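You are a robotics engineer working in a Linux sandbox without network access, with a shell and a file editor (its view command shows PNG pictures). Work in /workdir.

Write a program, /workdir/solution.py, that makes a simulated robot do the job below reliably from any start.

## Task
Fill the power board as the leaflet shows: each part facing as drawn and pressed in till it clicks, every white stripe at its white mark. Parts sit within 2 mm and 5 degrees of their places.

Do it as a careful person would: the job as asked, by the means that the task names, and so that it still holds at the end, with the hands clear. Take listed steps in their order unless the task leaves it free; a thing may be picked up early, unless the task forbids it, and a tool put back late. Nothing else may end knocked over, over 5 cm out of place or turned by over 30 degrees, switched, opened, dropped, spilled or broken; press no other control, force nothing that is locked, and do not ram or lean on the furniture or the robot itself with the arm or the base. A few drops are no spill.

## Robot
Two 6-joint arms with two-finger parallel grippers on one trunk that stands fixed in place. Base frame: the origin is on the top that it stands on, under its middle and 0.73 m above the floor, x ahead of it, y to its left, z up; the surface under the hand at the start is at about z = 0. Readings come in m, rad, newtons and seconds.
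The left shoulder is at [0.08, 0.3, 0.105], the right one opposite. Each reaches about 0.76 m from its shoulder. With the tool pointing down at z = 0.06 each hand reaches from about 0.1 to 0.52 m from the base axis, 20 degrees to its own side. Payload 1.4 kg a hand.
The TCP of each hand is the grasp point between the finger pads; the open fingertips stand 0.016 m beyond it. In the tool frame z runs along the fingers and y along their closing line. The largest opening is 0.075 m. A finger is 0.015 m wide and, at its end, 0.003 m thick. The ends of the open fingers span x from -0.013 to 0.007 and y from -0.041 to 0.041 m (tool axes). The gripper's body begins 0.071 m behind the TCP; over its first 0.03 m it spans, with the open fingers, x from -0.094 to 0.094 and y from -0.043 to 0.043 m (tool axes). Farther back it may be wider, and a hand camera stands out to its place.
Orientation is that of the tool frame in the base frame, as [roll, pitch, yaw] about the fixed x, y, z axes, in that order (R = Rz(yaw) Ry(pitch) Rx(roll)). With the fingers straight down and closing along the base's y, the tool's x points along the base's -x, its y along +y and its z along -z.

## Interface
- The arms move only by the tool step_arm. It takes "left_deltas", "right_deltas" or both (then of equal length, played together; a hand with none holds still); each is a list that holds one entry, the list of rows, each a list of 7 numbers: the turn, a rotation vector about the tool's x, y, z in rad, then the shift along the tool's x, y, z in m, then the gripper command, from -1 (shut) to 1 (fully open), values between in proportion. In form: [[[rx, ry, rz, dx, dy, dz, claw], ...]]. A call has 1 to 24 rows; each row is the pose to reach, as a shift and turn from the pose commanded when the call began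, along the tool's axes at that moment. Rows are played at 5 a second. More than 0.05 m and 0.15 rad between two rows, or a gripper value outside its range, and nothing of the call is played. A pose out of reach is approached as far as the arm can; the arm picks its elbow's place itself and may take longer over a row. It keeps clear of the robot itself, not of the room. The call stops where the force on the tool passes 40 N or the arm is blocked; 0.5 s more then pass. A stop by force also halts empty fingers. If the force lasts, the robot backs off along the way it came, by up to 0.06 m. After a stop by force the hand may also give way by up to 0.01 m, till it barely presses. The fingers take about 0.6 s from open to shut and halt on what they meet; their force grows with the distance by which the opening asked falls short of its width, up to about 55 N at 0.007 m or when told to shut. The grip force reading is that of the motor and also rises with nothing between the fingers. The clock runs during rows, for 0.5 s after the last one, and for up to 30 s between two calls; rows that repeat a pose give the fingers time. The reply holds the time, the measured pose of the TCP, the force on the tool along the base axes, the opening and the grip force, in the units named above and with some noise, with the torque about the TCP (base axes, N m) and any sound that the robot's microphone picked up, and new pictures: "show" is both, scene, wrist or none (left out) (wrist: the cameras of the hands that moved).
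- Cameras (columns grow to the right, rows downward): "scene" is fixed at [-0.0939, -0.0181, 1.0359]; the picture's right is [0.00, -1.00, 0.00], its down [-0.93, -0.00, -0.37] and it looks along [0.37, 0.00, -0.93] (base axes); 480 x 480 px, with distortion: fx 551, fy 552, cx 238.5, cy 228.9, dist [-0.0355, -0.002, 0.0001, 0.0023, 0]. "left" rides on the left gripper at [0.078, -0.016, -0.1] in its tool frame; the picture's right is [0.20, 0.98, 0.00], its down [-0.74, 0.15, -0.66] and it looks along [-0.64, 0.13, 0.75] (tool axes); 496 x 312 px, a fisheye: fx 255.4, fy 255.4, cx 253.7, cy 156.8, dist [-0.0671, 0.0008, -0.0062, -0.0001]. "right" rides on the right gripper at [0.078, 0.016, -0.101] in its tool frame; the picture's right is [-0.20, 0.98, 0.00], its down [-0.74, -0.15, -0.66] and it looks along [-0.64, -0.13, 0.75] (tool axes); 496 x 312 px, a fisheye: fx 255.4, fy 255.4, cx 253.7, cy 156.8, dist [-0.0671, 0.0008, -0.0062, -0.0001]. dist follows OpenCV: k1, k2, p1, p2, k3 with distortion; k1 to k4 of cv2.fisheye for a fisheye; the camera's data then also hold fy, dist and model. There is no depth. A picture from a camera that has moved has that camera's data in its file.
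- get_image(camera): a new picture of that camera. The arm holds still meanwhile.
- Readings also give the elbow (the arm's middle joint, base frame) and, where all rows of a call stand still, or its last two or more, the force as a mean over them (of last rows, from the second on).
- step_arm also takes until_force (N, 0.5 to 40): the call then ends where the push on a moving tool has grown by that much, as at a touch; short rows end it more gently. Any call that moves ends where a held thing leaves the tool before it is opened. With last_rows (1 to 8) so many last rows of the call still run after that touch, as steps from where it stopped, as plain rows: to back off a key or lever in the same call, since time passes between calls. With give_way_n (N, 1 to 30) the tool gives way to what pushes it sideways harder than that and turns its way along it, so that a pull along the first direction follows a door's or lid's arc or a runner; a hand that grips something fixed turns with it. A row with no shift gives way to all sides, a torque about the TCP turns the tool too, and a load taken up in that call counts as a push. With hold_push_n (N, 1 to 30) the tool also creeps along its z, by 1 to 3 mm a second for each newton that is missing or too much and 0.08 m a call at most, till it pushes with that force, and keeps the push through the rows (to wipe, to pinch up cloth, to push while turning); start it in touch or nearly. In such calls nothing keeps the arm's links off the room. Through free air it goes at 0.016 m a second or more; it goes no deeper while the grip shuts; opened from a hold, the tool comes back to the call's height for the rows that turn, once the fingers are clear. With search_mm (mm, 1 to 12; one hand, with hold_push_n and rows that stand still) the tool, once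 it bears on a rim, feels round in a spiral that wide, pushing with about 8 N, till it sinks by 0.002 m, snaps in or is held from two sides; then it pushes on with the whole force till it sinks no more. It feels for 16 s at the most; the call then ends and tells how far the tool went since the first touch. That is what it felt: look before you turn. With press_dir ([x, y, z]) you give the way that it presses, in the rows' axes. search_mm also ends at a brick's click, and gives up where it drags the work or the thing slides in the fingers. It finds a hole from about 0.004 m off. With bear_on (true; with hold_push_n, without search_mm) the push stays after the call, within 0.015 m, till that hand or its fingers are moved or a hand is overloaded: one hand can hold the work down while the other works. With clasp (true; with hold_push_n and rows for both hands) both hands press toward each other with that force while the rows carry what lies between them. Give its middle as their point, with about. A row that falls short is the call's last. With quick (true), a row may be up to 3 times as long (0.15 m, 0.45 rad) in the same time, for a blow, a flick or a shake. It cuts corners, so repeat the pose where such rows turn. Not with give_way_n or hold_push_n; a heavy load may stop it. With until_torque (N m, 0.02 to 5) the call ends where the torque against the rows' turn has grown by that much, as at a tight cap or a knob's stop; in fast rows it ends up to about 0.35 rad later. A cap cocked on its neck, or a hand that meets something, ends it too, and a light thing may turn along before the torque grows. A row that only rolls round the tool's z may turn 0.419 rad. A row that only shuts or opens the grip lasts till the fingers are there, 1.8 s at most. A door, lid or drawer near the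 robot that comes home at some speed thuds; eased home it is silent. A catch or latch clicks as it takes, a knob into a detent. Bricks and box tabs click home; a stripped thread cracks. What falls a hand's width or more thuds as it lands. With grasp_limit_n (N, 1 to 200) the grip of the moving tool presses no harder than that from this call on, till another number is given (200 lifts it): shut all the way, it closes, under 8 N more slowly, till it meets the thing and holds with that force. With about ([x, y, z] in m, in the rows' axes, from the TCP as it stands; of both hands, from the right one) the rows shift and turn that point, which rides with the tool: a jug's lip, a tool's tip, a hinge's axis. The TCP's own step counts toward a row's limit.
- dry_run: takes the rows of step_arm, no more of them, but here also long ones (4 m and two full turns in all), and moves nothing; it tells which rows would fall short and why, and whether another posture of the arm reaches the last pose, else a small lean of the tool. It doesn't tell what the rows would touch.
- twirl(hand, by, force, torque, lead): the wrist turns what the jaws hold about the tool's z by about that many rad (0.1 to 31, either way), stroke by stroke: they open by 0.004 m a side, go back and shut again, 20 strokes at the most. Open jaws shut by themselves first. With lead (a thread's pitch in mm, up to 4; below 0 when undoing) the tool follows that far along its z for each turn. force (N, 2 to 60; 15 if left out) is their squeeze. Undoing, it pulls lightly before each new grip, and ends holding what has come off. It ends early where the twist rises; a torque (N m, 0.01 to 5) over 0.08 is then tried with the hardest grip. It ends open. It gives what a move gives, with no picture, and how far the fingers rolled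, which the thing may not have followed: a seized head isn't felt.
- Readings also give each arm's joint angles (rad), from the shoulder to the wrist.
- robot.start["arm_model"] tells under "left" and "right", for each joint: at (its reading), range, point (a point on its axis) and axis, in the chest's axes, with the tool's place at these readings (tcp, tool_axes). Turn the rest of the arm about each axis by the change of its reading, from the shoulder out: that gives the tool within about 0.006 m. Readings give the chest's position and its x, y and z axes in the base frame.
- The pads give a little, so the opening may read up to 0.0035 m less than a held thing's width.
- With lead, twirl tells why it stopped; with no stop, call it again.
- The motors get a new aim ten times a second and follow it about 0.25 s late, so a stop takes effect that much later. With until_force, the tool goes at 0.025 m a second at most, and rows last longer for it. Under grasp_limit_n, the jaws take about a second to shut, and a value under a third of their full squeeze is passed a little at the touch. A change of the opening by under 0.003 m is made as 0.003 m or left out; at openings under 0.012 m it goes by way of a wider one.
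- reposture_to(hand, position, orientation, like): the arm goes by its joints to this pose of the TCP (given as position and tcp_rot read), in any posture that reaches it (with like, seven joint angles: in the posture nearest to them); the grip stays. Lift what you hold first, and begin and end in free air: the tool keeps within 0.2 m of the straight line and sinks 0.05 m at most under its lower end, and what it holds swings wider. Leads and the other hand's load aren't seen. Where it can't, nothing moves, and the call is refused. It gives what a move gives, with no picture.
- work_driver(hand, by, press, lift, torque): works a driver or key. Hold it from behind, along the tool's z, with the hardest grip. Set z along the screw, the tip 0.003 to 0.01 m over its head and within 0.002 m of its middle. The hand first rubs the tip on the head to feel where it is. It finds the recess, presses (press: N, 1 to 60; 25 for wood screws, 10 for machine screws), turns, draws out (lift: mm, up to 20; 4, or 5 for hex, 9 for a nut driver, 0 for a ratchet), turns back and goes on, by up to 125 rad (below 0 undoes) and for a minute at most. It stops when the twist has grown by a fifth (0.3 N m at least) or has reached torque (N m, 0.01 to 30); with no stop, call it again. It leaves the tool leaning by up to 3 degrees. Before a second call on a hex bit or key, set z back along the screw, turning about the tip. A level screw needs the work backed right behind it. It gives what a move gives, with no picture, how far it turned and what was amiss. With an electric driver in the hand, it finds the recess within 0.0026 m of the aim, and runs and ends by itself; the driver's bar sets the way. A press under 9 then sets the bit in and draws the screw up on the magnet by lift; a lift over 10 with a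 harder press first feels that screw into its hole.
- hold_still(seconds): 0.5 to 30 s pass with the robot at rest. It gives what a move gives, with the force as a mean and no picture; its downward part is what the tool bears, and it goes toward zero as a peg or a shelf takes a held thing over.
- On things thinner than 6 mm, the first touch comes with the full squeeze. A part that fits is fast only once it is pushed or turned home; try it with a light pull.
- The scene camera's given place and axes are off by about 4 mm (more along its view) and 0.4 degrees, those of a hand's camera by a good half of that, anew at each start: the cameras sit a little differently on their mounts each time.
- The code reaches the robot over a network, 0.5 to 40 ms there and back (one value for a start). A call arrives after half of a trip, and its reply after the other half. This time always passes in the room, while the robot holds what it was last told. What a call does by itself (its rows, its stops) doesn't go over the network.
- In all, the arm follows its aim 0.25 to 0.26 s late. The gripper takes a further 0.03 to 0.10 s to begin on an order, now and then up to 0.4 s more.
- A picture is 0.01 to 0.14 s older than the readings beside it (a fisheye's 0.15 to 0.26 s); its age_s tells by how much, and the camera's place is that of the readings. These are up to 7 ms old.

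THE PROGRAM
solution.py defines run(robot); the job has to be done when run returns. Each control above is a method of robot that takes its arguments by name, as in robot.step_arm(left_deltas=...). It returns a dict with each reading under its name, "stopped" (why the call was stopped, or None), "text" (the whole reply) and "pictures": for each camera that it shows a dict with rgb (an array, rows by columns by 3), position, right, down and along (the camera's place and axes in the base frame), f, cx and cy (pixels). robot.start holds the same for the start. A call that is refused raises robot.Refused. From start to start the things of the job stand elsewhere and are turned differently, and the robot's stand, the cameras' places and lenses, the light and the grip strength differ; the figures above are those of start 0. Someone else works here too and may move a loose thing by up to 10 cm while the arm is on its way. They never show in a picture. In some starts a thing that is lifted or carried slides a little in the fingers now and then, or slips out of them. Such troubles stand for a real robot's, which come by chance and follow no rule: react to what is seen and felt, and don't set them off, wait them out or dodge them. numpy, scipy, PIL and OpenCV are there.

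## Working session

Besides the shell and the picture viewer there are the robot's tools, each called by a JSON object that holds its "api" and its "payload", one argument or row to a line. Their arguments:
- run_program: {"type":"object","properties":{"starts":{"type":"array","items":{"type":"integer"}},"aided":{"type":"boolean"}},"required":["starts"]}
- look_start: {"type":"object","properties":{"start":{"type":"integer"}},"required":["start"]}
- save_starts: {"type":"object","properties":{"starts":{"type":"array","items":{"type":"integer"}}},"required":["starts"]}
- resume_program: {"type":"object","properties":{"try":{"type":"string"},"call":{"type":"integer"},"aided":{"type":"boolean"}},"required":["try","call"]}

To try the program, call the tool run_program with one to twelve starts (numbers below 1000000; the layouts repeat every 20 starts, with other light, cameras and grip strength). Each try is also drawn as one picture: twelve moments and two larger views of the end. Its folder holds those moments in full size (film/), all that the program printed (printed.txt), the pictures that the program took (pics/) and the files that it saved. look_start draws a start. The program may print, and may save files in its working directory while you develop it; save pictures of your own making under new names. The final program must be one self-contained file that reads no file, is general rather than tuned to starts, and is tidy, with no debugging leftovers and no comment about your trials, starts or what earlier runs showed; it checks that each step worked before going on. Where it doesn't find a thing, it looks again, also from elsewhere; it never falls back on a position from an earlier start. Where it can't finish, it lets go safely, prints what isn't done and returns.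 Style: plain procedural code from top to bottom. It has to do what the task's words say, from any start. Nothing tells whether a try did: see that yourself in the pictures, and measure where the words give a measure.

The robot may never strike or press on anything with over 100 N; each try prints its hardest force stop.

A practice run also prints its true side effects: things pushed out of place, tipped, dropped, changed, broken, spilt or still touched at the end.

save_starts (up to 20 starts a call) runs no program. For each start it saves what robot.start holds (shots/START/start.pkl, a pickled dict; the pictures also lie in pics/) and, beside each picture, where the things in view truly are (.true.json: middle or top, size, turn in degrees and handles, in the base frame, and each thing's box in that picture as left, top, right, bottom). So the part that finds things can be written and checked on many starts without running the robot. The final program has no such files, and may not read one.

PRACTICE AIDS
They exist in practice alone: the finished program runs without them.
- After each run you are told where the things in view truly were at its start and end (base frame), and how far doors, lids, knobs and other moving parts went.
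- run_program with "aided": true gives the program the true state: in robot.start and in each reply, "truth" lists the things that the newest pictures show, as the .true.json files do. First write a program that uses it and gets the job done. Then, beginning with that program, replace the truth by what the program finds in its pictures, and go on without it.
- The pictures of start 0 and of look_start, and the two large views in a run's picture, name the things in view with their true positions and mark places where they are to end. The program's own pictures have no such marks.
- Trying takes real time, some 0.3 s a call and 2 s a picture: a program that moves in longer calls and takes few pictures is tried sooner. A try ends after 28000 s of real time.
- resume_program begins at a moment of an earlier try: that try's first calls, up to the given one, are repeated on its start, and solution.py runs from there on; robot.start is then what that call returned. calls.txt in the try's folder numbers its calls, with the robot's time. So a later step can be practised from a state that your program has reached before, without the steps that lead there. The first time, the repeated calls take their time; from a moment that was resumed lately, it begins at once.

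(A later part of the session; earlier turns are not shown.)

{"api": "run_program", "payload": {
  "starts": [204,206,207,208,209,210]
}}

```text
start 204: the program ran to its end; ended at 1464 s after 994 calls; force stops 0; side effects: none; picture: runs/040_start204/film.png
truly, at the start (base frame, m): striped capacitor middle [0.389, 0.51, 0.018], turned 89.0 degrees; striped capacitor middle [0.45, 0.336, 0.017], turned -37.0 degrees; striped capacitor middle [0.166, 0.146, 0.018], turned -113.0 degrees; board relay middle [0.349, 0.288, 0.017], turned 81.0 degrees; board relay middle [0.227, 0.506, 0.008], turned -9.0 degrees; ring choke middle [0.182, 0.295, 0.014], turned 29.0 degrees; finned rectifier middle [0.249, -0.142, 0.016], turned -126.0 degrees; board transformer middle [0.071, -0.124, 0.022], turned 62.0 degrees; terminal block middle [0.151, -0.039, 0.008], turned 176.0 degrees; cartridge fuse middle [0.156, 0.056, 0.005], turned 13.0 degrees; cartridge fuse middle [0.409, -0.176, 0.005], turned -22.0 degrees; control card middle [0.432, 0.058, 0.006], turned 121.0 degrees; fan housing middle [0.31, -0.255, 0.021], turned -90.0 degrees; pink parts pad middle [0.298, 0.361, 0.006], turned -88.0 degrees; fan rotor middle [0.345, -0.415, 0.012], turned -90.0 degrees; cooling fan leaflet middle [0.574, -0.42, 0.133], turned -90.0 degrees
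truly, at the end (base frame, m): striped capacitor middle [0.349, 0.143, 0.043], turned -90.0 degrees; striped capacitor middle [0.349, 0.188, 0.043], turned -90.0 degrees; striped capacitor middle [0.349, 0.233, 0.043], turned -90.0 degrees; board relay middle [0.247, 0.238, 0.029], turned -90.0 degrees; board relay middle [0.247, 0.194, 0.029], turned -90.0 degrees; ring choke middle [0.298, 0.158, 0.034], turned 89.0 degrees; finned rectifier middle [0.35, 0.078, 0.038], turned -89.0 degrees; board transformer middle [0.296, 0.225, 0.037], turned -91.0 degrees; terminal block middle [0.245, 0.072, 0.028], turned -89.0 degrees; cartridge fuse middle [0.266, 0.138, 0.029], turned 90.0 degrees; cartridge fuse middle [0.239, 0.137, 0.029], turned 90.0 degrees; control card middle [0.287, 0.084, 0.044], turned -90.0 degrees; fan rotor middle [0.345, -0.415, 0.012], turned -90.0 degrees; pink parts pad middle [0.298, 0.361, 0.006], turned -88.0 degrees; shaft cap middle [0.22, -0.44, 0.006], turned -90.0 degrees; gas nozzle middle [0.31, 0.55, 0.039], turned -90.0 degrees
Every part has clicked into its place.

start 206: the program ran to its end; ended at 1404 s after 961 calls; force stops 0; side effects: none; picture: runs/040_start206/film.png
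truly, at the start (base frame, m): striped capacitor middle [0.452, 0.396, 0.018], turned 0.0 degrees; striped capacitor middle [0.504, 0.302, 0.017], turned -33.0 degrees; striped capacitor middle [0.165, 0.146, 0.018], turned -11.0 degrees; board relay middle [0.186, 0.098, 0.008], turned -143.0 degrees; board relay middle [0.165, 0.349, 0.008], turned 100.0 degrees; ring choke middle [0.326, 0.384, 0.013], turned -28.0 degrees; finned rectifier middle [0.107, -0.111, 0.013], turned 18.0 degrees; board transformer middle [0.46, 0.041, 0.022], turned -88.0 degrees; terminal block middle [0.529, -0.162, 0.008], turned 23.0 degrees; cartridge fuse middle [0.242, 0.0, 0.005], turned 8.0 degrees; cartridge fuse middle [0.466, -0.222, 0.005], turned 109.0 degrees; control card middle [0.159, -0.187, 0.006], turned 2.0 degrees; fan housing middle [0.36, -0.305, 0.021], turned -90.0 degrees; pink parts pad middle [0.35, 0.305, 0.006], turned -90.0 degrees; push rivet middle [0.24, -0.272, 0.014], turned -90.0 degrees; push rivet middle [0.24, -0.317, 0.014], turned -90.0 degrees
truly, at the end (base frame, m): striped capacitor middle [0.399, 0.138, 0.043], turned -90.0 degrees; striped capacitor middle [0.399, 0.093, 0.043], turned -90.0 degrees; striped capacitor middle [0.399, 0.183, 0.043], turned -90.0 degrees; board relay middle [0.297, 0.187, 0.029], turned -90.0 degrees; board relay middle [0.297, 0.144, 0.029], turned -90.0 degrees; ring choke middle [0.348, 0.108, 0.034], turned 89.0 degrees; finned rectifier middle [0.4, 0.028, 0.038], turned -89.0 degrees; board transformer middle [0.346, 0.175, 0.037], turned -90.0 degrees; terminal block middle [0.295, 0.022, 0.028], turned -91.0 degrees; cartridge fuse middle [0.289, 0.088, 0.029], turned -90.0 degrees; cartridge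 fuse middle [0.316, 0.088, 0.029], turned 90.0 degrees; control card middle [0.337, 0.034, 0.044], turned -90.0 degrees; push rivet middle [0.24, -0.407, 0.014], turned -90.0 degrees; gas nozzle middle [0.36, 0.5, 0.039], turned -90.0 degrees; push rivet middle [0.24, -0.362, 0.014], turned -90.0 degrees; shaft cap middle [0.27, -0.49, 0.006], turned -90.0 degrees
Every part has clicked into its place.

start 207: the program ran to its end; ended at 1357 s after 919 calls; force stops 0; side effects: none; picture: runs/040_start207/film.png
truly, at the start (base frame, m): striped capacitor middle [0.429, 0.21, 0.018], turned -15.0 degrees; striped capacitor middle [0.253, 0.058, 0.018], turned -98.0 degrees; striped capacitor middle [0.201, 0.033, 0.018], turned -114.0 degrees; board relay middle [0.471, -0.011, 0.008], turned 9.0 degrees; board relay middle [0.184, 0.163, 0.008], turned -83.0 degrees; ring choke middle [0.349, 0.208, 0.008], turned -89.0 degrees; finned rectifier middle [0.478, -0.091, 0.013], turned 121.0 degrees; board transformer middle [0.242, -0.07, 0.022], turned 28.0 degrees; terminal block middle [0.461, -0.396, 0.008], turned -51.0 degrees; cartridge fuse middle [0.473, -0.16, 0.005], turned -133.0 degrees; cartridge fuse middle [0.154, -0.228, 0.005], turned 118.0 degrees; control card middle [0.438, -0.283, 0.018], turned 21.0 degrees; gas nozzle middle [0.36, 0.3, 0.039], turned -90.0 degrees; grey parts pad middle [0.337, -0.297, 0.011], turned -90.0 degrees; copper contact tip middle [0.26, 0.355, 0.021], turned -90.0 degrees; contact tip rack middle [0.26, 0.355, 0.006], turned -90.0 degrees
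truly, at the end (base frame, m): striped capacitor middle [0.399, -0.017, 0.043], turned -90.0 degrees; striped capacitor middle [0.399, -0.107, 0.043], turned -90.0 degrees; striped capacitor middle [0.4, -0.062, 0.043], turned -90.0 degrees; board relay middle [0.297, -0.056, 0.029], turned -90.0 degrees; board relay middle [0.297, -0.013, 0.029], turned -90.0 degrees; ring choke middle [0.348, -0.092, 0.034], turned 91.0 degrees; finned rectifier middle [0.4, -0.172, 0.038], turned -90.0 degrees; board transformer middle [0.346, -0.025, 0.037], turned -90.0 degrees; terminal block middle [0.295, -0.178, 0.028], turned -91.0 degrees; cartridge fuse middle [0.316, -0.113, 0.029], turned -90.0 degrees; cartridge fuse middle [0.289, -0.113, 0.029], turned 90.0 degrees; control card middle [0.337, -0.166, 0.044], turned -90.0 degrees; copper contact tip middle [0.26, 0.355, 0.021], turned -90.0 degrees; push rivet middle [0.24, -0.472, 0.014], turned -90.0 degrees; contact tip rack middle [0.26, 0.355, 0.006], turned -90.0 degrees; gas diffuser middle [0.26, 0.5, 0.011], turned -90.0 degrees
Every part has clicked into its place.

start 208: the program ran to its end; ended at 1403 s after 955 calls; force stops 0; side effects: none; picture: runs/040_start208/film.png
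truly, at the start (base frame, m): striped capacitor middle [0.169, 0.128, 0.018], turned 75.0 degrees; striped capacitor middle [0.349, 0.337, 0.018], turned 96.0 degrees; striped capacitor middle [0.278, 0.324, 0.018], turned -166.0 degrees; board relay middle [0.5, 0.195, 0.008], turned 116.0 degrees; board relay middle [0.194, -0.021, 0.008], turned -109.0 degrees; ring choke middle [0.478, 0.259, 0.008], turned 47.0 degrees; finned rectifier middle [0.18, -0.12, 0.013], turned 81.0 degrees; board transformer middle [0.465, 0.018, 0.022], turned -111.0 degrees; terminal block middle [0.134, -0.23, 0.008], turned -174.0 degrees; cartridge fuse middle [0.246, -0.053, 0.005], turned 11.0 degrees; cartridge fuse middle [0.506, -0.301, 0.005], turned 178.0 degrees; control card middle [0.237, 0.1, 0.006], turned 167.0 degrees; gas nozzle middle [0.36, 0.4, 0.039], turned -90.0 degrees; pink parts pad middle [0.35, 0.205, 0.006], turned -90.0 degrees; grey parts pad middle [0.35, -0.205, 0.011], turned -90.0 degrees; fan housing middle [0.36, -0.405, 0.021], turned -90.0 degrees
truly, at the end (base frame, m): striped capacitor middle [0.399, 0.083, 0.043], turned -90.0 degrees; striped capacitor middle [0.399, -0.007, 0.043], turned -90.0 degrees; striped capacitor middle [0.399, 0.038, 0.043], turned -90.0 degrees; board relay middle [0.297, 0.044, 0.029], turned -90.0 degrees; board relay middle [0.297, 0.087, 0.029], turned -90.0 degrees; ring choke middle [0.348, 0.008, 0.034], turned -90.0 degrees; finned rectifier middle [0.4, -0.072, 0.038], turned -91.0 degrees; board transformer middle [0.346, 0.075, 0.037], turned -91.0 degrees; terminal block middle [0.295, -0.078, 0.028], turned -91.0 degrees; cartridge fuse middle [0.289, -0.012, 0.029], turned -90.0 degrees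; cartridge fuse middle [0.316, -0.012, 0.029], turned -90.0 degrees; control card middle [0.337, -0.066, 0.044], turned -90.0 degrees; gas nozzle middle [0.36, 0.4, 0.039], turned -90.0 degrees; copper contact tip middle [0.26, 0.455, 0.021], turned -90.0 degrees; fan housing middle [0.36, -0.405, 0.021], turned -90.0 degrees; push rivet middle [0.24, -0.417, 0.014], turned -90.0 degrees
Every part has clicked into its place.

start 209: the program ran to its end; ended at 1374 s after 904 calls; force stops 1, the hardest at 40 N; side effects: none; picture: runs/040_start209/film.png
truly, at the start (base frame, m): striped capacitor middle [0.532, 0.284, 0.018], turned 168.0 degrees; striped capacitor middle [0.247, 0.049, 0.018], turned -72.0 degrees; striped capacitor middle [0.504, 0.003, 0.018], turned 141.0 degrees; board relay middle [0.337, 0.322, 0.008], turned -23.0 degrees; board relay middle [0.209, 0.289, 0.008], turned -97.0 degrees; ring choke middle [0.253, -0.053, 0.008], turned -4.0 degrees; finned rectifier middle [0.468, -0.099, 0.013], turned -36.0 degrees; board transformer middle [0.486, -0.174, 0.016], turned -99.0 degrees; terminal block middle [0.093, -0.095, 0.008], turned 96.0 degrees; cartridge fuse middle [0.49, -0.252, 0.005], turned -106.0 degrees; cartridge fuse middle [0.167, 0.166, 0.005], turned 77.0 degrees; control card middle [0.175, -0.171, 0.006], turned -140.0 degrees; gas nozzle middle [0.36, 0.4, 0.039], turned -90.0 degrees; pink parts pad middle [0.35, 0.205, 0.006], turned -90.0 degrees; grey parts pad middle [0.35, -0.205, 0.011], turned -90.0 degrees; fan housing middle [0.36, -0.405, 0.021], turned -90.0 degrees
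truly, at the end (base frame, m): striped capacitor middle [0.399, 0.038, 0.043], turned -90.0 degrees; striped capacitor middle [0.399, -0.007, 0.043], turned -90.0 degrees; striped capacitor middle [0.399, 0.083, 0.043], turned -90.0 degrees; board relay middle [0.297, 0.044, 0.029], turned -90.0 degrees; board relay middle [0.297, 0.087, 0.029], turned -90.0 degrees; ring choke middle [0.348, 0.008, 0.034], turned 90.0 degrees; finned rectifier middle [0.4, -0.072, 0.038], turned -89.0 degrees; board transformer middle [0.346, 0.075, 0.037], turned -91.0 degrees; terminal block middle [0.295, -0.078, 0.028], turned -90.0 degrees; cartridge fuse middle [0.289, -0.012, 0.029], turned -90.0 degrees; cartridge fuse middle [0.316, -0.012, 0.029], turned 90.0 degrees; control card middle [0.337, -0.066, 0.044], turned -90.0 degrees; gas nozzle middle [0.36, 0.4, 0.039], turned -90.0 degrees; copper contact tip middle [0.26, 0.455, 0.021], turned -90.0 degrees; push rivet middle [0.24, -0.417, 0.014], turned -90.0 degrees; push rivet middle [0.24, -0.462, 0.014], turned -90.0 degrees
Every part has clicked into its place.

start 210: the program ran to its end; ended at 1542 s after 1006 calls; force stops 1, the hardest at 40 N; side effects: none; picture: runs/040_start210/film.png
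truly, at the start (base frame, m): striped capacitor middle [0.477, 0.037, 0.018], turned -4.0 degrees; striped capacitor middle [0.205, 0.177, 0.018], turned 78.0 degrees; striped capacitor middle [0.477, 0.136, 0.018], turned 57.0 degrees; board relay middle [0.413, 0.332, 0.008], turned 25.0 degrees; board relay middle [0.182, 0.264, 0.008], turned 15.0 degrees; ring choke middle [0.152, 0.091, 0.008], turned 39.0 degrees; finned rectifier middle [0.338, -0.304, 0.013], turned -130.0 degrees; board transformer middle [0.469, -0.112, 0.022], turned 73.0 degrees; terminal block middle [0.226, -0.051, 0.008], turned -17.0 degrees; cartridge fuse middle [0.184, 0.003, 0.005], turned 80.0 degrees; cartridge fuse middle [0.106, -0.12, 0.005], turned 153.0 degrees; control card middle [0.475, -0.032, 0.006], turned -144.0 degrees; gas nozzle middle [0.36, 0.4, 0.039], turned -90.0 degrees; pink parts pad middle [0.35, 0.205, 0.006], turned -90.0 degrees; grey parts pad middle [0.35, -0.205, 0.011], turned -90.0 degrees; fan housing middle [0.36, -0.405, 0.021], turned -90.0 degrees
truly, at the end (base frame, m): striped capacitor middle [0.399, 0.083, 0.043], turned -90.0 degrees; striped capacitor middle [0.4, 0.038, 0.043], turned -90.0 degrees; striped capacitor middle [0.399, -0.007, 0.043], turned -90.0 degrees; board relay middle [0.297, 0.044, 0.029], turned -90.0 degrees; board relay middle [0.297, 0.087, 0.029], turned -90.0 degrees; ring choke middle [0.348, 0.008, 0.034], turned 90.0 degrees; finned rectifier middle [0.4, -0.072, 0.038], turned -89.0 degrees; board transformer middle [0.346, 0.075, 0.037], turned -91.0 degrees; terminal block middle [0.295, -0.078, 0.028], turned -91.0 degrees; cartridge fuse middle [0.316, -0.012, 0.029], turned -90.0 degrees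; cartridge fuse middle [0.289, -0.012, 0.029], turned 90.0 degrees; control card middle [0.337, -0.066, 0.044], turned -90.0 degrees; gas nozzle middle [0.36, 0.4, 0.039], turned -90.0 degrees; copper contact tip middle [0.26, 0.455, 0.021], turned -90.0 degrees; push rivet middle [0.24, -0.417, 0.014], turned -90.0 degrees; fan housing middle [0.36, -0.405, 0.021], turned -90.0 degrees
Every part has clicked into its place.
```

{"api": "run_program", "payload": {
  "starts": [212,215,216,217,218,219]
}}

```text
start 212: the program ran to its end; ended at 1519 s after 994 calls; force stops 0; side effects: none; picture: runs/041_start212/film.png
truly, at the start (base frame, m): striped capacitor middle [0.543, 0.165, 0.018], turned -84.0 degrees; striped capacitor middle [0.24, -0.044, 0.018], turned 13.0 degrees; striped capacitor middle [0.231, -0.146, 0.018], turned 179.0 degrees; board relay middle [0.102, 0.059, 0.008], turned -6.0 degrees; board relay middle [0.479, -0.13, 0.008], turned -52.0 degrees; ring choke middle [0.215, -0.218, 0.008], turned 30.0 degrees; finned rectifier middle [0.474, -0.199, 0.013], turned -118.0 degrees; board transformer middle [0.188, -0.405, 0.022], turned -41.0 degrees; terminal block middle [0.15, -0.311, 0.008], turned 76.0 degrees; cartridge fuse middle [0.475, -0.028, 0.005], turned 39.0 degrees; cartridge fuse middle [0.265, 0.083, 0.005], turned -8.0 degrees; control card middle [0.576, -0.367, 0.006], turned 26.0 degrees; gas nozzle middle [0.36, 0.3, 0.039], turned -90.0 degrees; grey parts pad middle [0.35, -0.305, 0.011], turned -90.0 degrees; copper contact tip middle [0.26, 0.355, 0.021], turned -90.0 degrees; contact tip rack middle [0.26, 0.355, 0.006], turned -90.0 degrees
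truly, at the end (base frame, m): striped capacitor middle [0.399, -0.107, 0.043], turned -90.0 degrees; striped capacitor middle [0.4, -0.062, 0.043], turned -90.0 degrees; striped capacitor middle [0.399, -0.017, 0.043], turned -90.0 degrees; board relay middle [0.297, -0.013, 0.029], turned -90.0 degrees; board relay middle [0.297, -0.056, 0.029], turned -90.0 degrees; ring choke middle [0.348, -0.092, 0.034], turned -91.0 degrees; finned rectifier middle [0.4, -0.172, 0.038], turned -90.0 degrees; board transformer middle [0.346, -0.025, 0.037], turned -90.0 degrees; terminal block middle [0.295, -0.178, 0.028], turned -90.0 degrees; cartridge fuse middle [0.316, -0.112, 0.029], turned 90.0 degrees; cartridge fuse middle [0.289, -0.112, 0.029], turned -90.0 degrees; control card middle [0.337, -0.166, 0.044], turned -90.0 degrees; copper contact tip middle [0.26, 0.355, 0.021], turned -90.0 degrees; push rivet middle [0.24, -0.472, 0.014], turned -90.0 degrees; gas diffuser middle [0.26, 0.5, 0.011], turned -90.0 degrees; contact tip rack middle [0.26, 0.355, 0.006], turned -90.0 degrees
Every part has clicked into its place.

start 215: the program ran to its end; ended at 1682 s after 1064 calls; force stops 1, the hardest at 40 N; side effects: none; picture: runs/041_start215/film.png
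truly, at the start (base frame, m): striped capacitor middle [0.475, 0.127, 0.018], turned 82.0 degrees; striped capacitor middle [0.256, 0.231, 0.023], turned -140.0 degrees; striped capacitor middle [0.154, 0.318, 0.018], turned -83.0 degrees; board relay middle [0.15, 0.23, 0.008], turned 10.0 degrees; board relay middle [0.478, 0.224, 0.008], turned -148.0 degrees; ring choke middle [0.332, 0.423, 0.008], turned 45.0 degrees; finned rectifier middle [0.4, -0.199, 0.013], turned 15.0 degrees; board transformer middle [0.222, 0.082, 0.016], turned -99.0 degrees; terminal block middle [0.226, 0.009, 0.008], turned 163.0 degrees; cartridge fuse middle [0.116, -0.065, 0.005], turned -166.0 degrees; cartridge fuse middle [0.377, -0.15, 0.017], turned -149.0 degrees; control card middle [0.477, 0.007, 0.006], turned -118.0 degrees; fan housing middle [0.36, -0.305, 0.021], turned -90.0 degrees; pink parts pad middle [0.35, 0.305, 0.006], turned -90.0 degrees; push rivet middle [0.24, -0.272, 0.014], turned -90.0 degrees; push rivet middle [0.24, -0.317, 0.014], turned -90.0 degrees
truly, at the end (base frame, m): striped capacitor middle [0.399, 0.138, 0.043], turned -90.0 degrees; striped capacitor middle [0.399, 0.183, 0.043], turned -90.0 degrees; striped capacitor middle [0.399, 0.093, 0.043], turned -90.0 degrees; board relay middle [0.297, 0.144, 0.029], turned -90.0 degrees; board relay middle [0.297, 0.187, 0.029], turned -90.0 degrees; ring choke middle [0.348, 0.108, 0.034], turned -90.0 degrees; finned rectifier middle [0.4, 0.028, 0.038], turned -90.0 degrees; board transformer middle [0.346, 0.175, 0.037], turned -91.0 degrees; terminal block middle [0.295, 0.022, 0.028], turned -89.0 degrees; cartridge fuse middle [0.316, 0.088, 0.029], turned -90.0 degrees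; cartridge fuse middle [0.289, 0.088, 0.029], turned -90.0 degrees; control card middle [0.337, 0.034, 0.044], turned -90.0 degrees; push rivet middle [0.24, -0.407, 0.014], turned -90.0 degrees; gas nozzle middle [0.36, 0.5, 0.039], turned -90.0 degrees; push rivet middle [0.24, -0.362, 0.014], turned -90.0 degrees; shaft cap middle [0.27, -0.49, 0.006], turned -90.0 degrees
Every part has clicked into its place.

start 216: the program ran to its end; ended at 1639 s after 1067 calls; force stops 0; side effects: none; picture: runs/041_start216/film.png
truly, at the start (base frame, m): striped capacitor middle [0.237, -0.12, 0.018], turned -132.0 degrees; striped capacitor middle [0.135, 0.007, 0.018], turned -21.0 degrees; striped capacitor middle [0.223, -0.258, 0.018], turned 162.0 degrees; board relay middle [0.478, -0.109, 0.008], turned 160.0 degrees; board relay middle [0.473, 0.134, 0.008], turned -17.0 degrees; ring choke middle [0.455, -0.301, 0.008], turned 108.0 degrees; finned rectifier middle [0.267, -0.493, 0.013], turned 78.0 degrees; board transformer middle [0.153, -0.273, 0.022], turned 28.0 degrees; terminal block middle [0.463, -0.196, 0.008], turned -100.0 degrees; cartridge fuse middle [0.132, -0.434, 0.005], turned 103.0 degrees; cartridge fuse middle [0.138, -0.349, 0.005], turned 144.0 degrees; control card middle [0.514, -0.438, 0.006], turned 94.0 degrees; push rivet middle [0.24, -0.617, 0.014], turned -90.0 degrees; push rivet middle [0.24, -0.662, 0.014], turned -90.0 degrees; rivet rack middle [0.24, -0.64, 0.008], turned -90.0 degrees; gas nozzle middle [0.36, 0.2, 0.039], turned -90.0 degrees
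truly, at the end (base frame, m): striped capacitor middle [0.399, -0.162, 0.043], turned -90.0 degrees; striped capacitor middle [0.399, -0.117, 0.043], turned -90.0 degrees; striped capacitor middle [0.399, -0.207, 0.043], turned -90.0 degrees; board relay middle [0.297, -0.156, 0.029], turned -90.0 degrees; board relay middle [0.297, -0.113, 0.029], turned -90.0 degrees; ring choke middle [0.348, -0.192, 0.034], turned -90.0 degrees; finned rectifier middle [0.4, -0.272, 0.038], turned -90.0 degrees; board transformer middle [0.346, -0.125, 0.037], turned -90.0 degrees; terminal block middle [0.295, -0.278, 0.028], turned -91.0 degrees; cartridge fuse middle [0.316, -0.212, 0.029], turned 90.0 degrees; cartridge fuse middle [0.289, -0.212, 0.029], turned 90.0 degrees; control card middle [0.337, -0.266, 0.044], turned -90.0 degrees; gas diffuser middle [0.26, 0.4, 0.011], turned -90.0 degrees; grey parts pad middle [0.35, -0.405, 0.011], turned -90.0 degrees; copper contact tip middle [0.26, 0.255, 0.021], turned -90.0 degrees; push rivet middle [0.24, -0.572, 0.014], turned -90.0 degrees
Every part has clicked into its place.

start 217: the program ran to its end; ended at 1345 s after 874 calls; force stops 0; side effects: none; picture: runs/041_start217/film.png
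truly, at the start (base frame, m): striped capacitor middle [0.386, 0.227, 0.018], turned -163.0 degrees; striped capacitor middle [0.472, -0.037, 0.018], turned 1.0 degrees; striped capacitor middle [0.29, 0.261, 0.018], turned -179.0 degrees; board relay middle [0.133, 0.09, 0.008], turned 165.0 degrees; board relay middle [0.457, 0.025, 0.008], turned 153.0 degrees; ring choke middle [0.099, -0.031, 0.008], turned 84.0 degrees; finned rectifier middle [0.174, -0.391, 0.013], turned -62.0 degrees; board transformer middle [0.546, -0.388, 0.022], turned -72.0 degrees; terminal block middle [0.348, -0.406, 0.008], turned 160.0 degrees; cartridge fuse middle [0.204, -0.21, 0.005], turned -48.0 degrees; cartridge fuse middle [0.167, -0.052, 0.005], turned -49.0 degrees; control card middle [0.319, -0.264, 0.018], turned -34.0 degrees; gas nozzle middle [0.36, 0.3, 0.039], turned -90.0 degrees; grey parts pad middle [0.35, -0.305, 0.011], turned -90.0 degrees; copper contact tip middle [0.26, 0.355, 0.021], turned -90.0 degrees; contact tip rack middle [0.26, 0.355, 0.006], turned -90.0 degrees
truly, at the end (base frame, m): striped capacitor middle [0.399, -0.062, 0.043], turned -90.0 degrees; striped capacitor middle [0.399, -0.017, 0.043], turned -90.0 degrees; striped capacitor middle [0.399, -0.107, 0.043], turned -90.0 degrees; board relay middle [0.297, -0.013, 0.029], turned -90.0 degrees; board relay middle [0.297, -0.056, 0.029], turned -90.0 degrees; ring choke middle [0.348, -0.092, 0.034], turned -90.0 degrees; finned rectifier middle [0.4, -0.172, 0.038], turned -90.0 degrees; board transformer middle [0.346, -0.025, 0.037], turned -91.0 degrees; terminal block middle [0.295, -0.178, 0.028], turned -90.0 degrees; cartridge fuse middle [0.316, -0.112, 0.029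], turned -90.0 degrees; cartridge fuse middle [0.289, -0.112, 0.029], turned -90.0 degrees; control card middle [0.337, -0.166, 0.044], turned -90.0 degrees; copper contact tip middle [0.26, 0.355, 0.021], turned -90.0 degrees; push rivet middle [0.24, -0.472, 0.014], turned -90.0 degrees; contact tip rack middle [0.26, 0.355, 0.006], turned -90.0 degrees; fan housing middle [0.36, -0.505, 0.021], turned -90.0 degrees
Every part has clicked into its place.

start 218: the program ran to its end; ended at 1774 s after 1135 calls; force stops 0; side effects: none; picture: runs/041_start218/film.png
truly, at the start (base frame, m): striped capacitor middle [0.292, 0.563, 0.018], turned 41.0 degrees; striped capacitor middle [0.161, 0.376, 0.018], turned 3.0 degrees; striped capacitor middle [0.512, 0.182, 0.017], turned -175.0 degrees; board relay middle [0.157, 0.465, 0.008], turned -136.0 degrees; board relay middle [0.226, 0.158, 0.008], turned -74.0 degrees; finned rectifier middle [0.15, 0.171, 0.013], turned 20.0 degrees; board transformer middle [0.149, 0.082, 0.022], turned 41.0 degrees; terminal block middle [0.494, 0.007, 0.008], turned 60.0 degrees; cartridge fuse middle [0.472, 0.273, 0.005], turned 48.0 degrees; cartridge fuse middle [0.177, -0.047, 0.005], turned 76.0 degrees; control card middle [0.506, -0.107, 0.006], turned 160.0 degrees; fan rotor middle [0.395, -0.365, 0.012], turned -90.0 degrees; fan housing middle [0.36, -0.205, 0.021], turned -90.0 degrees; pink parts pad middle [0.35, 0.405, 0.006], turned -90.0 degrees; push rivet middle [0.24, -0.307, 0.014], turned -90.0 degrees; push rivet middle [0.24, -0.262, 0.014], turned -90.0 degrees
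truly, at the end (base frame, m): striped capacitor middle [0.399, 0.238, 0.043], turned -90.0 degrees; striped capacitor middle [0.399, 0.283, 0.043], turned -90.0 degrees; striped capacitor middle [0.399, 0.193, 0.043], turned -90.0 degrees; board relay middle [0.297, 0.244, 0.029], turned -90.0 degrees; board relay middle [0.3, 0.289, 0.032], turned -90.0 degrees; ring choke middle [0.348, 0.208, 0.034], turned 90.0 degrees; finned rectifier middle [0.4, 0.128, 0.038], turned -89.0 degrees; board transformer middle [0.346, 0.275, 0.037], turned -90.0 degrees; terminal block middle [0.295, 0.122, 0.028], turned -91.0 degrees; cartridge fuse middle [0.316, 0.189, 0.029], turned 90.0 degrees; cartridge fuse middle [0.289, 0.188, 0.029], turned 90.0 degrees; control card middle [0.337, 0.134, 0.044], turned -90.0 degrees; shaft cap middle [0.27, -0.39, 0.006], turned -90.0 degrees; pink parts pad middle [0.35, 0.405, 0.006], turned -90.0 degrees; finger guard middle [0.35, -0.515, 0.014], turned -90.0 degrees; fan rotor middle [0.395, -0.365, 0.012], turned -90.0 degrees
Every part has clicked into its place.

start 219: the program ran to its end; ended at 1329 s after 856 calls; force stops 0; side effects: none; picture: runs/041_start219/film.png
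truly, at the start (base frame, m): striped capacitor middle [0.464, 0.052, 0.018], turned 54.0 degrees; striped capacitor middle [0.492, 0.379, 0.018], turned -34.0 degrees; striped capacitor middle [0.185, 0.277, 0.018], turned -24.0 degrees; board relay middle [0.199, 0.156, 0.008], turned -127.0 degrees; board relay middle [0.476, 0.198, 0.008], turned 11.0 degrees; ring choke middle [0.411, 0.383, 0.013], turned 12.0 degrees; finned rectifier middle [0.137, -0.109, 0.013], turned 3.0 degrees; board transformer middle [0.171, -0.012, 0.022], turned 10.0 degrees; terminal block middle [0.501, -0.069, 0.008], turned -72.0 degrees; cartridge fuse middle [0.254, -0.021, 0.005], turned 133.0 degrees; cartridge fuse middle [0.151, 0.165, 0.005], turned 103.0 degrees; control card middle [0.313, -0.128, 0.018], turned -91.0 degrees; fan housing middle [0.36, -0.305, 0.021], turned -90.0 degrees; pink parts pad middle [0.35, 0.305, 0.006], turned -90.0 degrees; push rivet middle [0.24, -0.272, 0.014], turned -90.0 degrees; push rivet middle [0.24, -0.317, 0.014], turned -90.0 degrees
truly, at the end (base frame, m): striped capacitor middle [0.399, 0.183, 0.043], turned -90.0 degrees; striped capacitor middle [0.399, 0.138, 0.043], turned -90.0 degrees; striped capacitor middle [0.399, 0.093, 0.043], turned -90.0 degrees; board relay middle [0.297, 0.187, 0.029], turned -90.0 degrees; board relay middle [0.297, 0.144, 0.029], turned -90.0 degrees; ring choke middle [0.348, 0.108, 0.034], turned 90.0 degrees; finned rectifier middle [0.4, 0.028, 0.038], turned -89.0 degrees; board transformer middle [0.346, 0.175, 0.037], turned -90.0 degrees; terminal block middle [0.295, 0.022, 0.028], turned -90.0 degrees; cartridge fuse middle [0.316, 0.088, 0.029], turned -90.0 degrees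; cartridge fuse middle [0.289, 0.089, 0.029], turned 90.0 degrees; control card middle [0.337, 0.034, 0.044], turned -90.0 degrees; push rivet middle [0.24, -0.407, 0.014], turned -90.0 degrees; push rivet middle [0.24, -0.362, 0.014], turned -90.0 degrees; shaft cap middle [0.27, -0.49, 0.006], turned -90.0 degrees; rivet rack middle [0.24, -0.34, 0.008], turned -90.0 degrees
Every part has clicked into its place.
```

```bash
cd /workdir; cmp lib.py solution.py && echo same
```

```text
same
```

```bash
cd /workdir; ls runs/041_start218 runs/041_start218/film; cat runs/041_start218/printed.txt; ls runs/041_start218/pics | wc -l; cat sheet.py; ls runs/041_start218/pics | head -8; cat runs/041_start218/pics/$(ls runs/041_start218/pics | grep json | sed -n 20p)
```

```text
runs/041_start218:
calls.txt
film
film.png
pics
printed.txt
solution.py

runs/041_start218/film:
00_0s.png
01_51s.png
02_93s.png
03_169s.png
04_264s.png
05_406s.png
06_626s.png
07_773s.png
08_954s.png
09_1175s.png
10_1448s.png
11_1774s.png
Every part has clicked into its place.
534
import sys,glob,cv2,numpy as np,os
run=sys.argv[1].replace('_','_start'); a,b=int(sys.argv[2]),int(sys.argv[3]); W=int(sys.argv[4]) if len(sys.argv)>4 else 4
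fs=[f for f in sorted(glob.glob(f'runs/{run}/pics/*.png'),key=lambda f:int(os.path.basename(f).split('_')[0])) if a<=int(os.path.basename(f).split('_')[0])<=b]
w=1600//W; h=int(w*312/496); ims=[]
for f in fs:
    im=cv2.resize(cv2.imread(f),(w,h),interpolation=cv2.INTER_AREA); cv2.putText(im,os.path.basename(f)[:-4],(4,16),0,0.55,(0,255,255),2); ims.append(im)
while len(ims)%W: ims.append(np.zeros_like(ims[0]))
cv2.imwrite('v/a.png',np.vstack([np.hstack(ims[i:i+W]) for i in range(0,len(ims),W)]))
000_left.json
000_left.png
000_right.json
000_right.png
000_scene.json
000_scene.png
005_scene.json
005_scene.png
{"position": [0.3744, 0.3674, 0.2729], "right": [-0.9564, -0.2806, -0.0806], "down": [-0.2918, 0.924, 0.2471], "along": [0.0052, 0.2598, -0.9656], "f": 255.4, "cx": 253.7, "cy": 156.8, "fy": 255.4, "dist": [-0.0671, 0.0008, -0.0062, -0.0001], "model": "fisheye", "age_s": 0.235}
```

View /workdir/runs/041_start218/film.png

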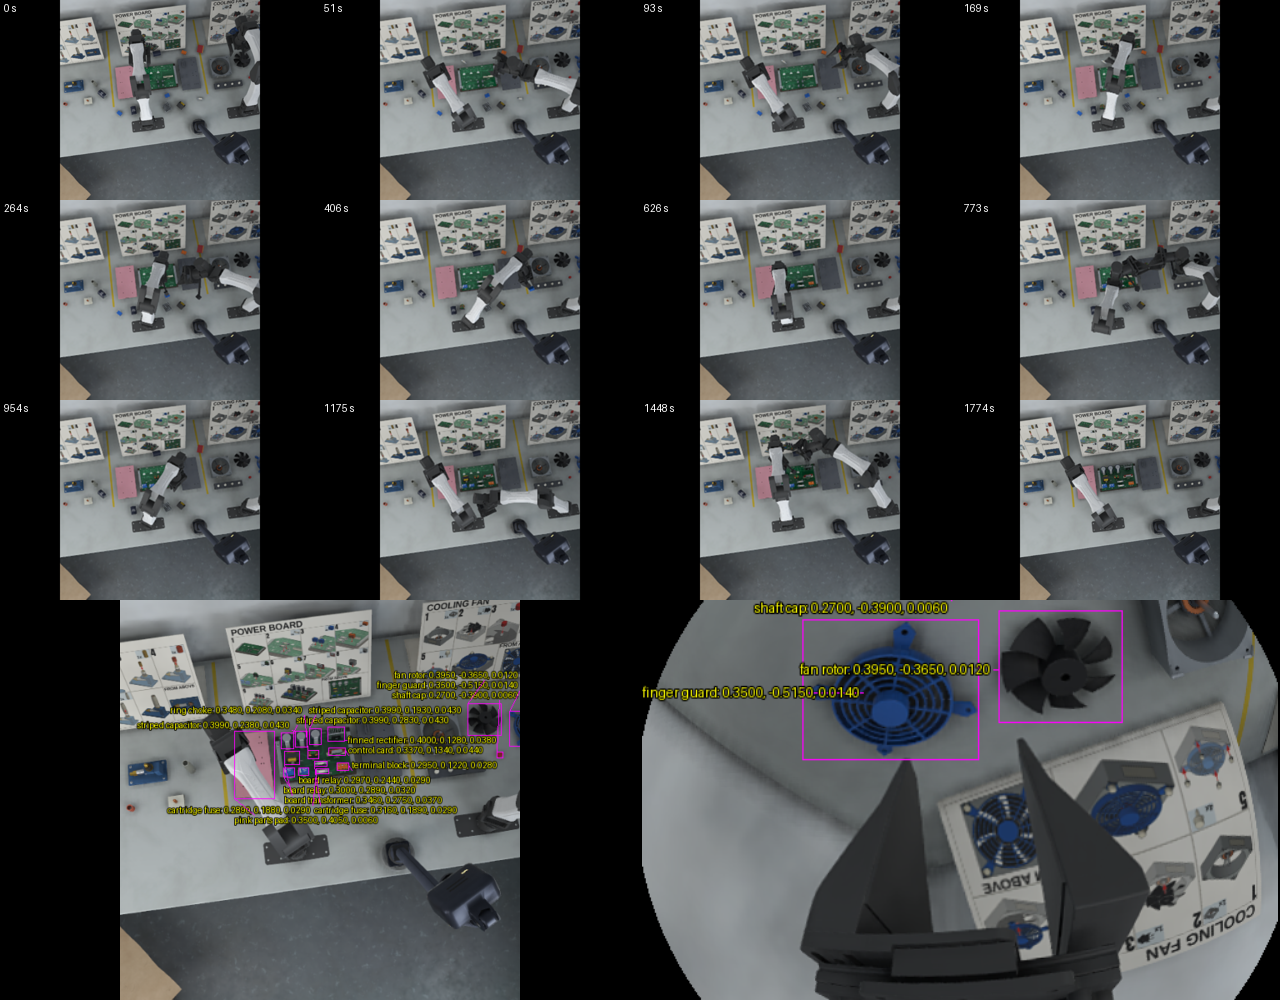

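```bash
cd /workdir; ls runs/041_start218/pics/*.png | xargs -n1 basename | sed 's/.png//; s/_left/L/; s/_right/R/; s/_scene/S/' | sort -n | tr '\n' ' '; echo; grep -n get_image runs/041_start218/calls.txt | awk '{print $1,$2}' | sed 's/.*://' | tr '\n' ';' | cut -c1-3500; grep -v "step_arm$\|get_image$" runs/041_start218/calls.txt | head -30
```

```text
000L 000R 000S 005S 008L 013L 016L 021L 024L 031R 036R 038R 043R 048R 051S 053L 058L 063L 067R 071L 075R 079L 084L 087R 093L 098L 102R 105L 109L 112R 115R 123L 128L 134L 137L 140L 141R 144L 145R 149L 166L 169L 176L 178L 182L 183R 185L 186R 190L 204L 208L 210L 215L 222R 225R 237R 243R 244L 247L 254L 258L 261L 262R 265L 266R 269L 270R 279L 285L 287L 293L 300L 301R 304R 311R 321R 322L 324L 331L 335L 340L 341R 343L 344R 347L 348R 361L 365L 373R 380R 391R 399R 400L 405L 413L 416L 421L 422R 424L 425R 428L 429R 439L 443L 450L 452L 461L 465L 470L 472L 483L 487L 492L 494L 503L 508L 513L 515L 525L 530L 535L 537L 543L 549L 550R 552R 563L 571L 572R 574R 579L 587L 588R 592R 599L 611L 615L 619R 626R 635R 640R 641L 643L 650L 654L 659L 660R 662L 663R 677L 681L 687R 689R 699R 708R 709L 712L 720L 724L 727L 728R 730L 731R 739R 743R 751R 758R 766R 772R 773L 776L 782L 788L 792L 793R 795L 796R 808L 812L 816R 818R 827R 835R 836L 838L 844L 849L 854L 855R 857L 858R 861L 862R 867L 868R 871L 872R 887L 891L 895L 899L 903L 908L 913L 915L 921L 930L 934L 938R 941R 949R 957R 963R 964L 973R 974L 977L 983L 987L 990L 993R 995L 997R 1000L 1002R 1014L 1016L 1023L 1030L 1031R 1038R 1048R 1055R 1056L 1058L 1065L 1069L 1072L 1073R 1075L 1076R 1079L 1080R 1094L 1096L 1108L 1112L 1117L 1119L 1125L 1133L 1134R 1137R 1145R 1153R 1154L 1156L 1162L 1166L 1172L 1173R 1175L 1176R 1179L 1180R 1196L 1199R 
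5 4.9;8 9.2;12 15.2;14 18.2;18 24.9;21 29.8;26 37.8;30 45.1;32 47.4;36 54.3;40 60.2;42 63.5;44 66.4;48 71.9;52 76.9;55 82.7;58 88.0;61 93.2;64 98.7;68 104.4;71 109.6;76 117.3;80 122.5;83 128.6;85 148.2;89 155.5;91 159.1;94 163.7;101 175.6;105 180.0;111 188.2;113 190.5;116 197.1;117 197.2;119 200.8;120 200.9;124 205.6;139 228.2;142 231.5;148 239.8;150 242.4;153 249.6;154 249.7;156 253.4;157 253.6;161 258.2;173 277.8;177 285.0;179 288.8;183 294.9;189 308.5;192 312.1;203 326.2;209 336.1;210 336.4;213 339.8;219 348.3;223 353.6;226 359.5;227 359.7;229 363.4;230 363.6;233 366.6;234 366.7;243 382.5;248 389.1;250 391.2;256 399.6;262 411.5;263 411.7;266 415.0;273 424.9;282 440.9;283 441.2;285 443.4;291 452.4;295 458.5;300 469.1;301 469.2;303 473.0;304 473.1;307 476.1;308 476.2;320 494.1;324 501.2;331 514.7;338 523.2;348 535.9;356 549.3;357 549.7;362 555.1;369 565.3;372 570.5;377 580.1;378 580.3;380 584.0;381 584.2;384 587.0;385 587.1;394 600.0;398 606.1;405 618.8;407 621.4;415 631.4;419 637.1;424 646.0;426 648.8;436 661.8;440 668.0;445 679.3;447 682.2;456 692.1;460 697.8;465 708.0;467 711.0;477 727.7;481 733.4;486 742.5;488 744.7;494 753.4;500 764.5;501 764.7;503 767.2;513 784.1;521 797.3;522 797.5;524 800.7;529 813.3;536 825.4;537 825.6;541 830.4;548 843.9;559 863.3;563 870.3;567 878.5;574 886.5;583 897.5;587 905.5;588 905.7;590 907.9;597 918.2;601 923.8;606 932.0;607 932.2;609 935.8;610 935.9;623 955.3;627 961.6;633 974.9;635 977.6;645 990.7;653 1004.4;654 1004.9;657 1008.4;665 1020.3;669 1026.2;672 1032.2;673 1032.3;675 1036.5;676 1036.6;684 1047.7;688 1054.5;695 1068.2;702 1076.1;710 1087.0;716 1097.8;717 1098.1;720 1101.5;726 1110.1;731 1118.9;735 1127.2;736 1127.3;738 1131.2;739 1131.3;751 1149.4;755 1156.1;759 1170.5;761 1172.9;769 1183.7;777 1198.1;778 1198.6;780 1200.9;786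 1209.5;791 1217.4;796 1227.1;797 1227.2;799 1231.2;800 1231.4;803 1234.6;804 1234.8;808 1241.0;809 1241.1;812 1244.3;813 1244.5;828 1266.5;832 1273.8;836 1285.9;840 1292.4;844 1300.8;848 1306.8;853 1317.7;855 1320.4;861 1329.4;870 1345.6;874 1352.3;878 1365.9;881 1371.7;888 1380.7;896 1392.3;902 1402.8;903 1404.3;912 1419.5;913 1420.8;916 1424.9;922 1433.5;926 1439.6;929 1447.2;931 1448.5;933 1453.2;935 1454.4;938 1457.4;940 1458.6;952 1476.9;954 1479.8;961 1489.9;968 1503.5;969 1504.3;976 1512.8;985 1525.0;992 1538.0;993 1538.9;995 1541.9;1002 1552.4;1006 1559.3;1009 1567.0;1010 1567.1;1012 1572.4;1013 1572.5;1016 1575.5;1017 1575.7;1031 1597.4;1033 1600.4;1044 1619.8;1048 1626.0;1053 1637.6;1055 1640.7;1061 1650.1;1069 1665.2;1070 1666.8;1073 1671.1;1081 1682.0;1088 1695.8;1089 1697.4;1091 1700.4;1097 1709.2;1101 1716.8;1107 1730.4;1108 1730.5;1110 1736.2;1111 1736.3;1114 1739.3;1115 1739.4;1131 1764.3;1134 1770.5;
1 0.8 s reposture_to
3 3.2 s reposture_to
411 626.7 s reposture_to
434 659.3 s reposture_to
454 690.3 s reposture_to
816 1247.8 s reposture_to
908 1413.1 s reposture_to
```

```bash
cd /workdir; python sheet.py 041_218 320 470 5; cp v/a.png v/b.png; python - <<'EOF'
import cv2
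a=cv2.imread('/workdir/runs/041_start218/pics/1196_left.png'); b=cv2.imread('/workdir/runs/041_start218/pics/1199_right.png')
import numpy as np
cv2.imwrite('/workdir/v/c.png',cv2.resize(np.hstack([a,b]),None,fx=1.8,fy=1.8,interpolation=cv2.INTER_CUBIC))
EOF
```

```text
(no output)
```

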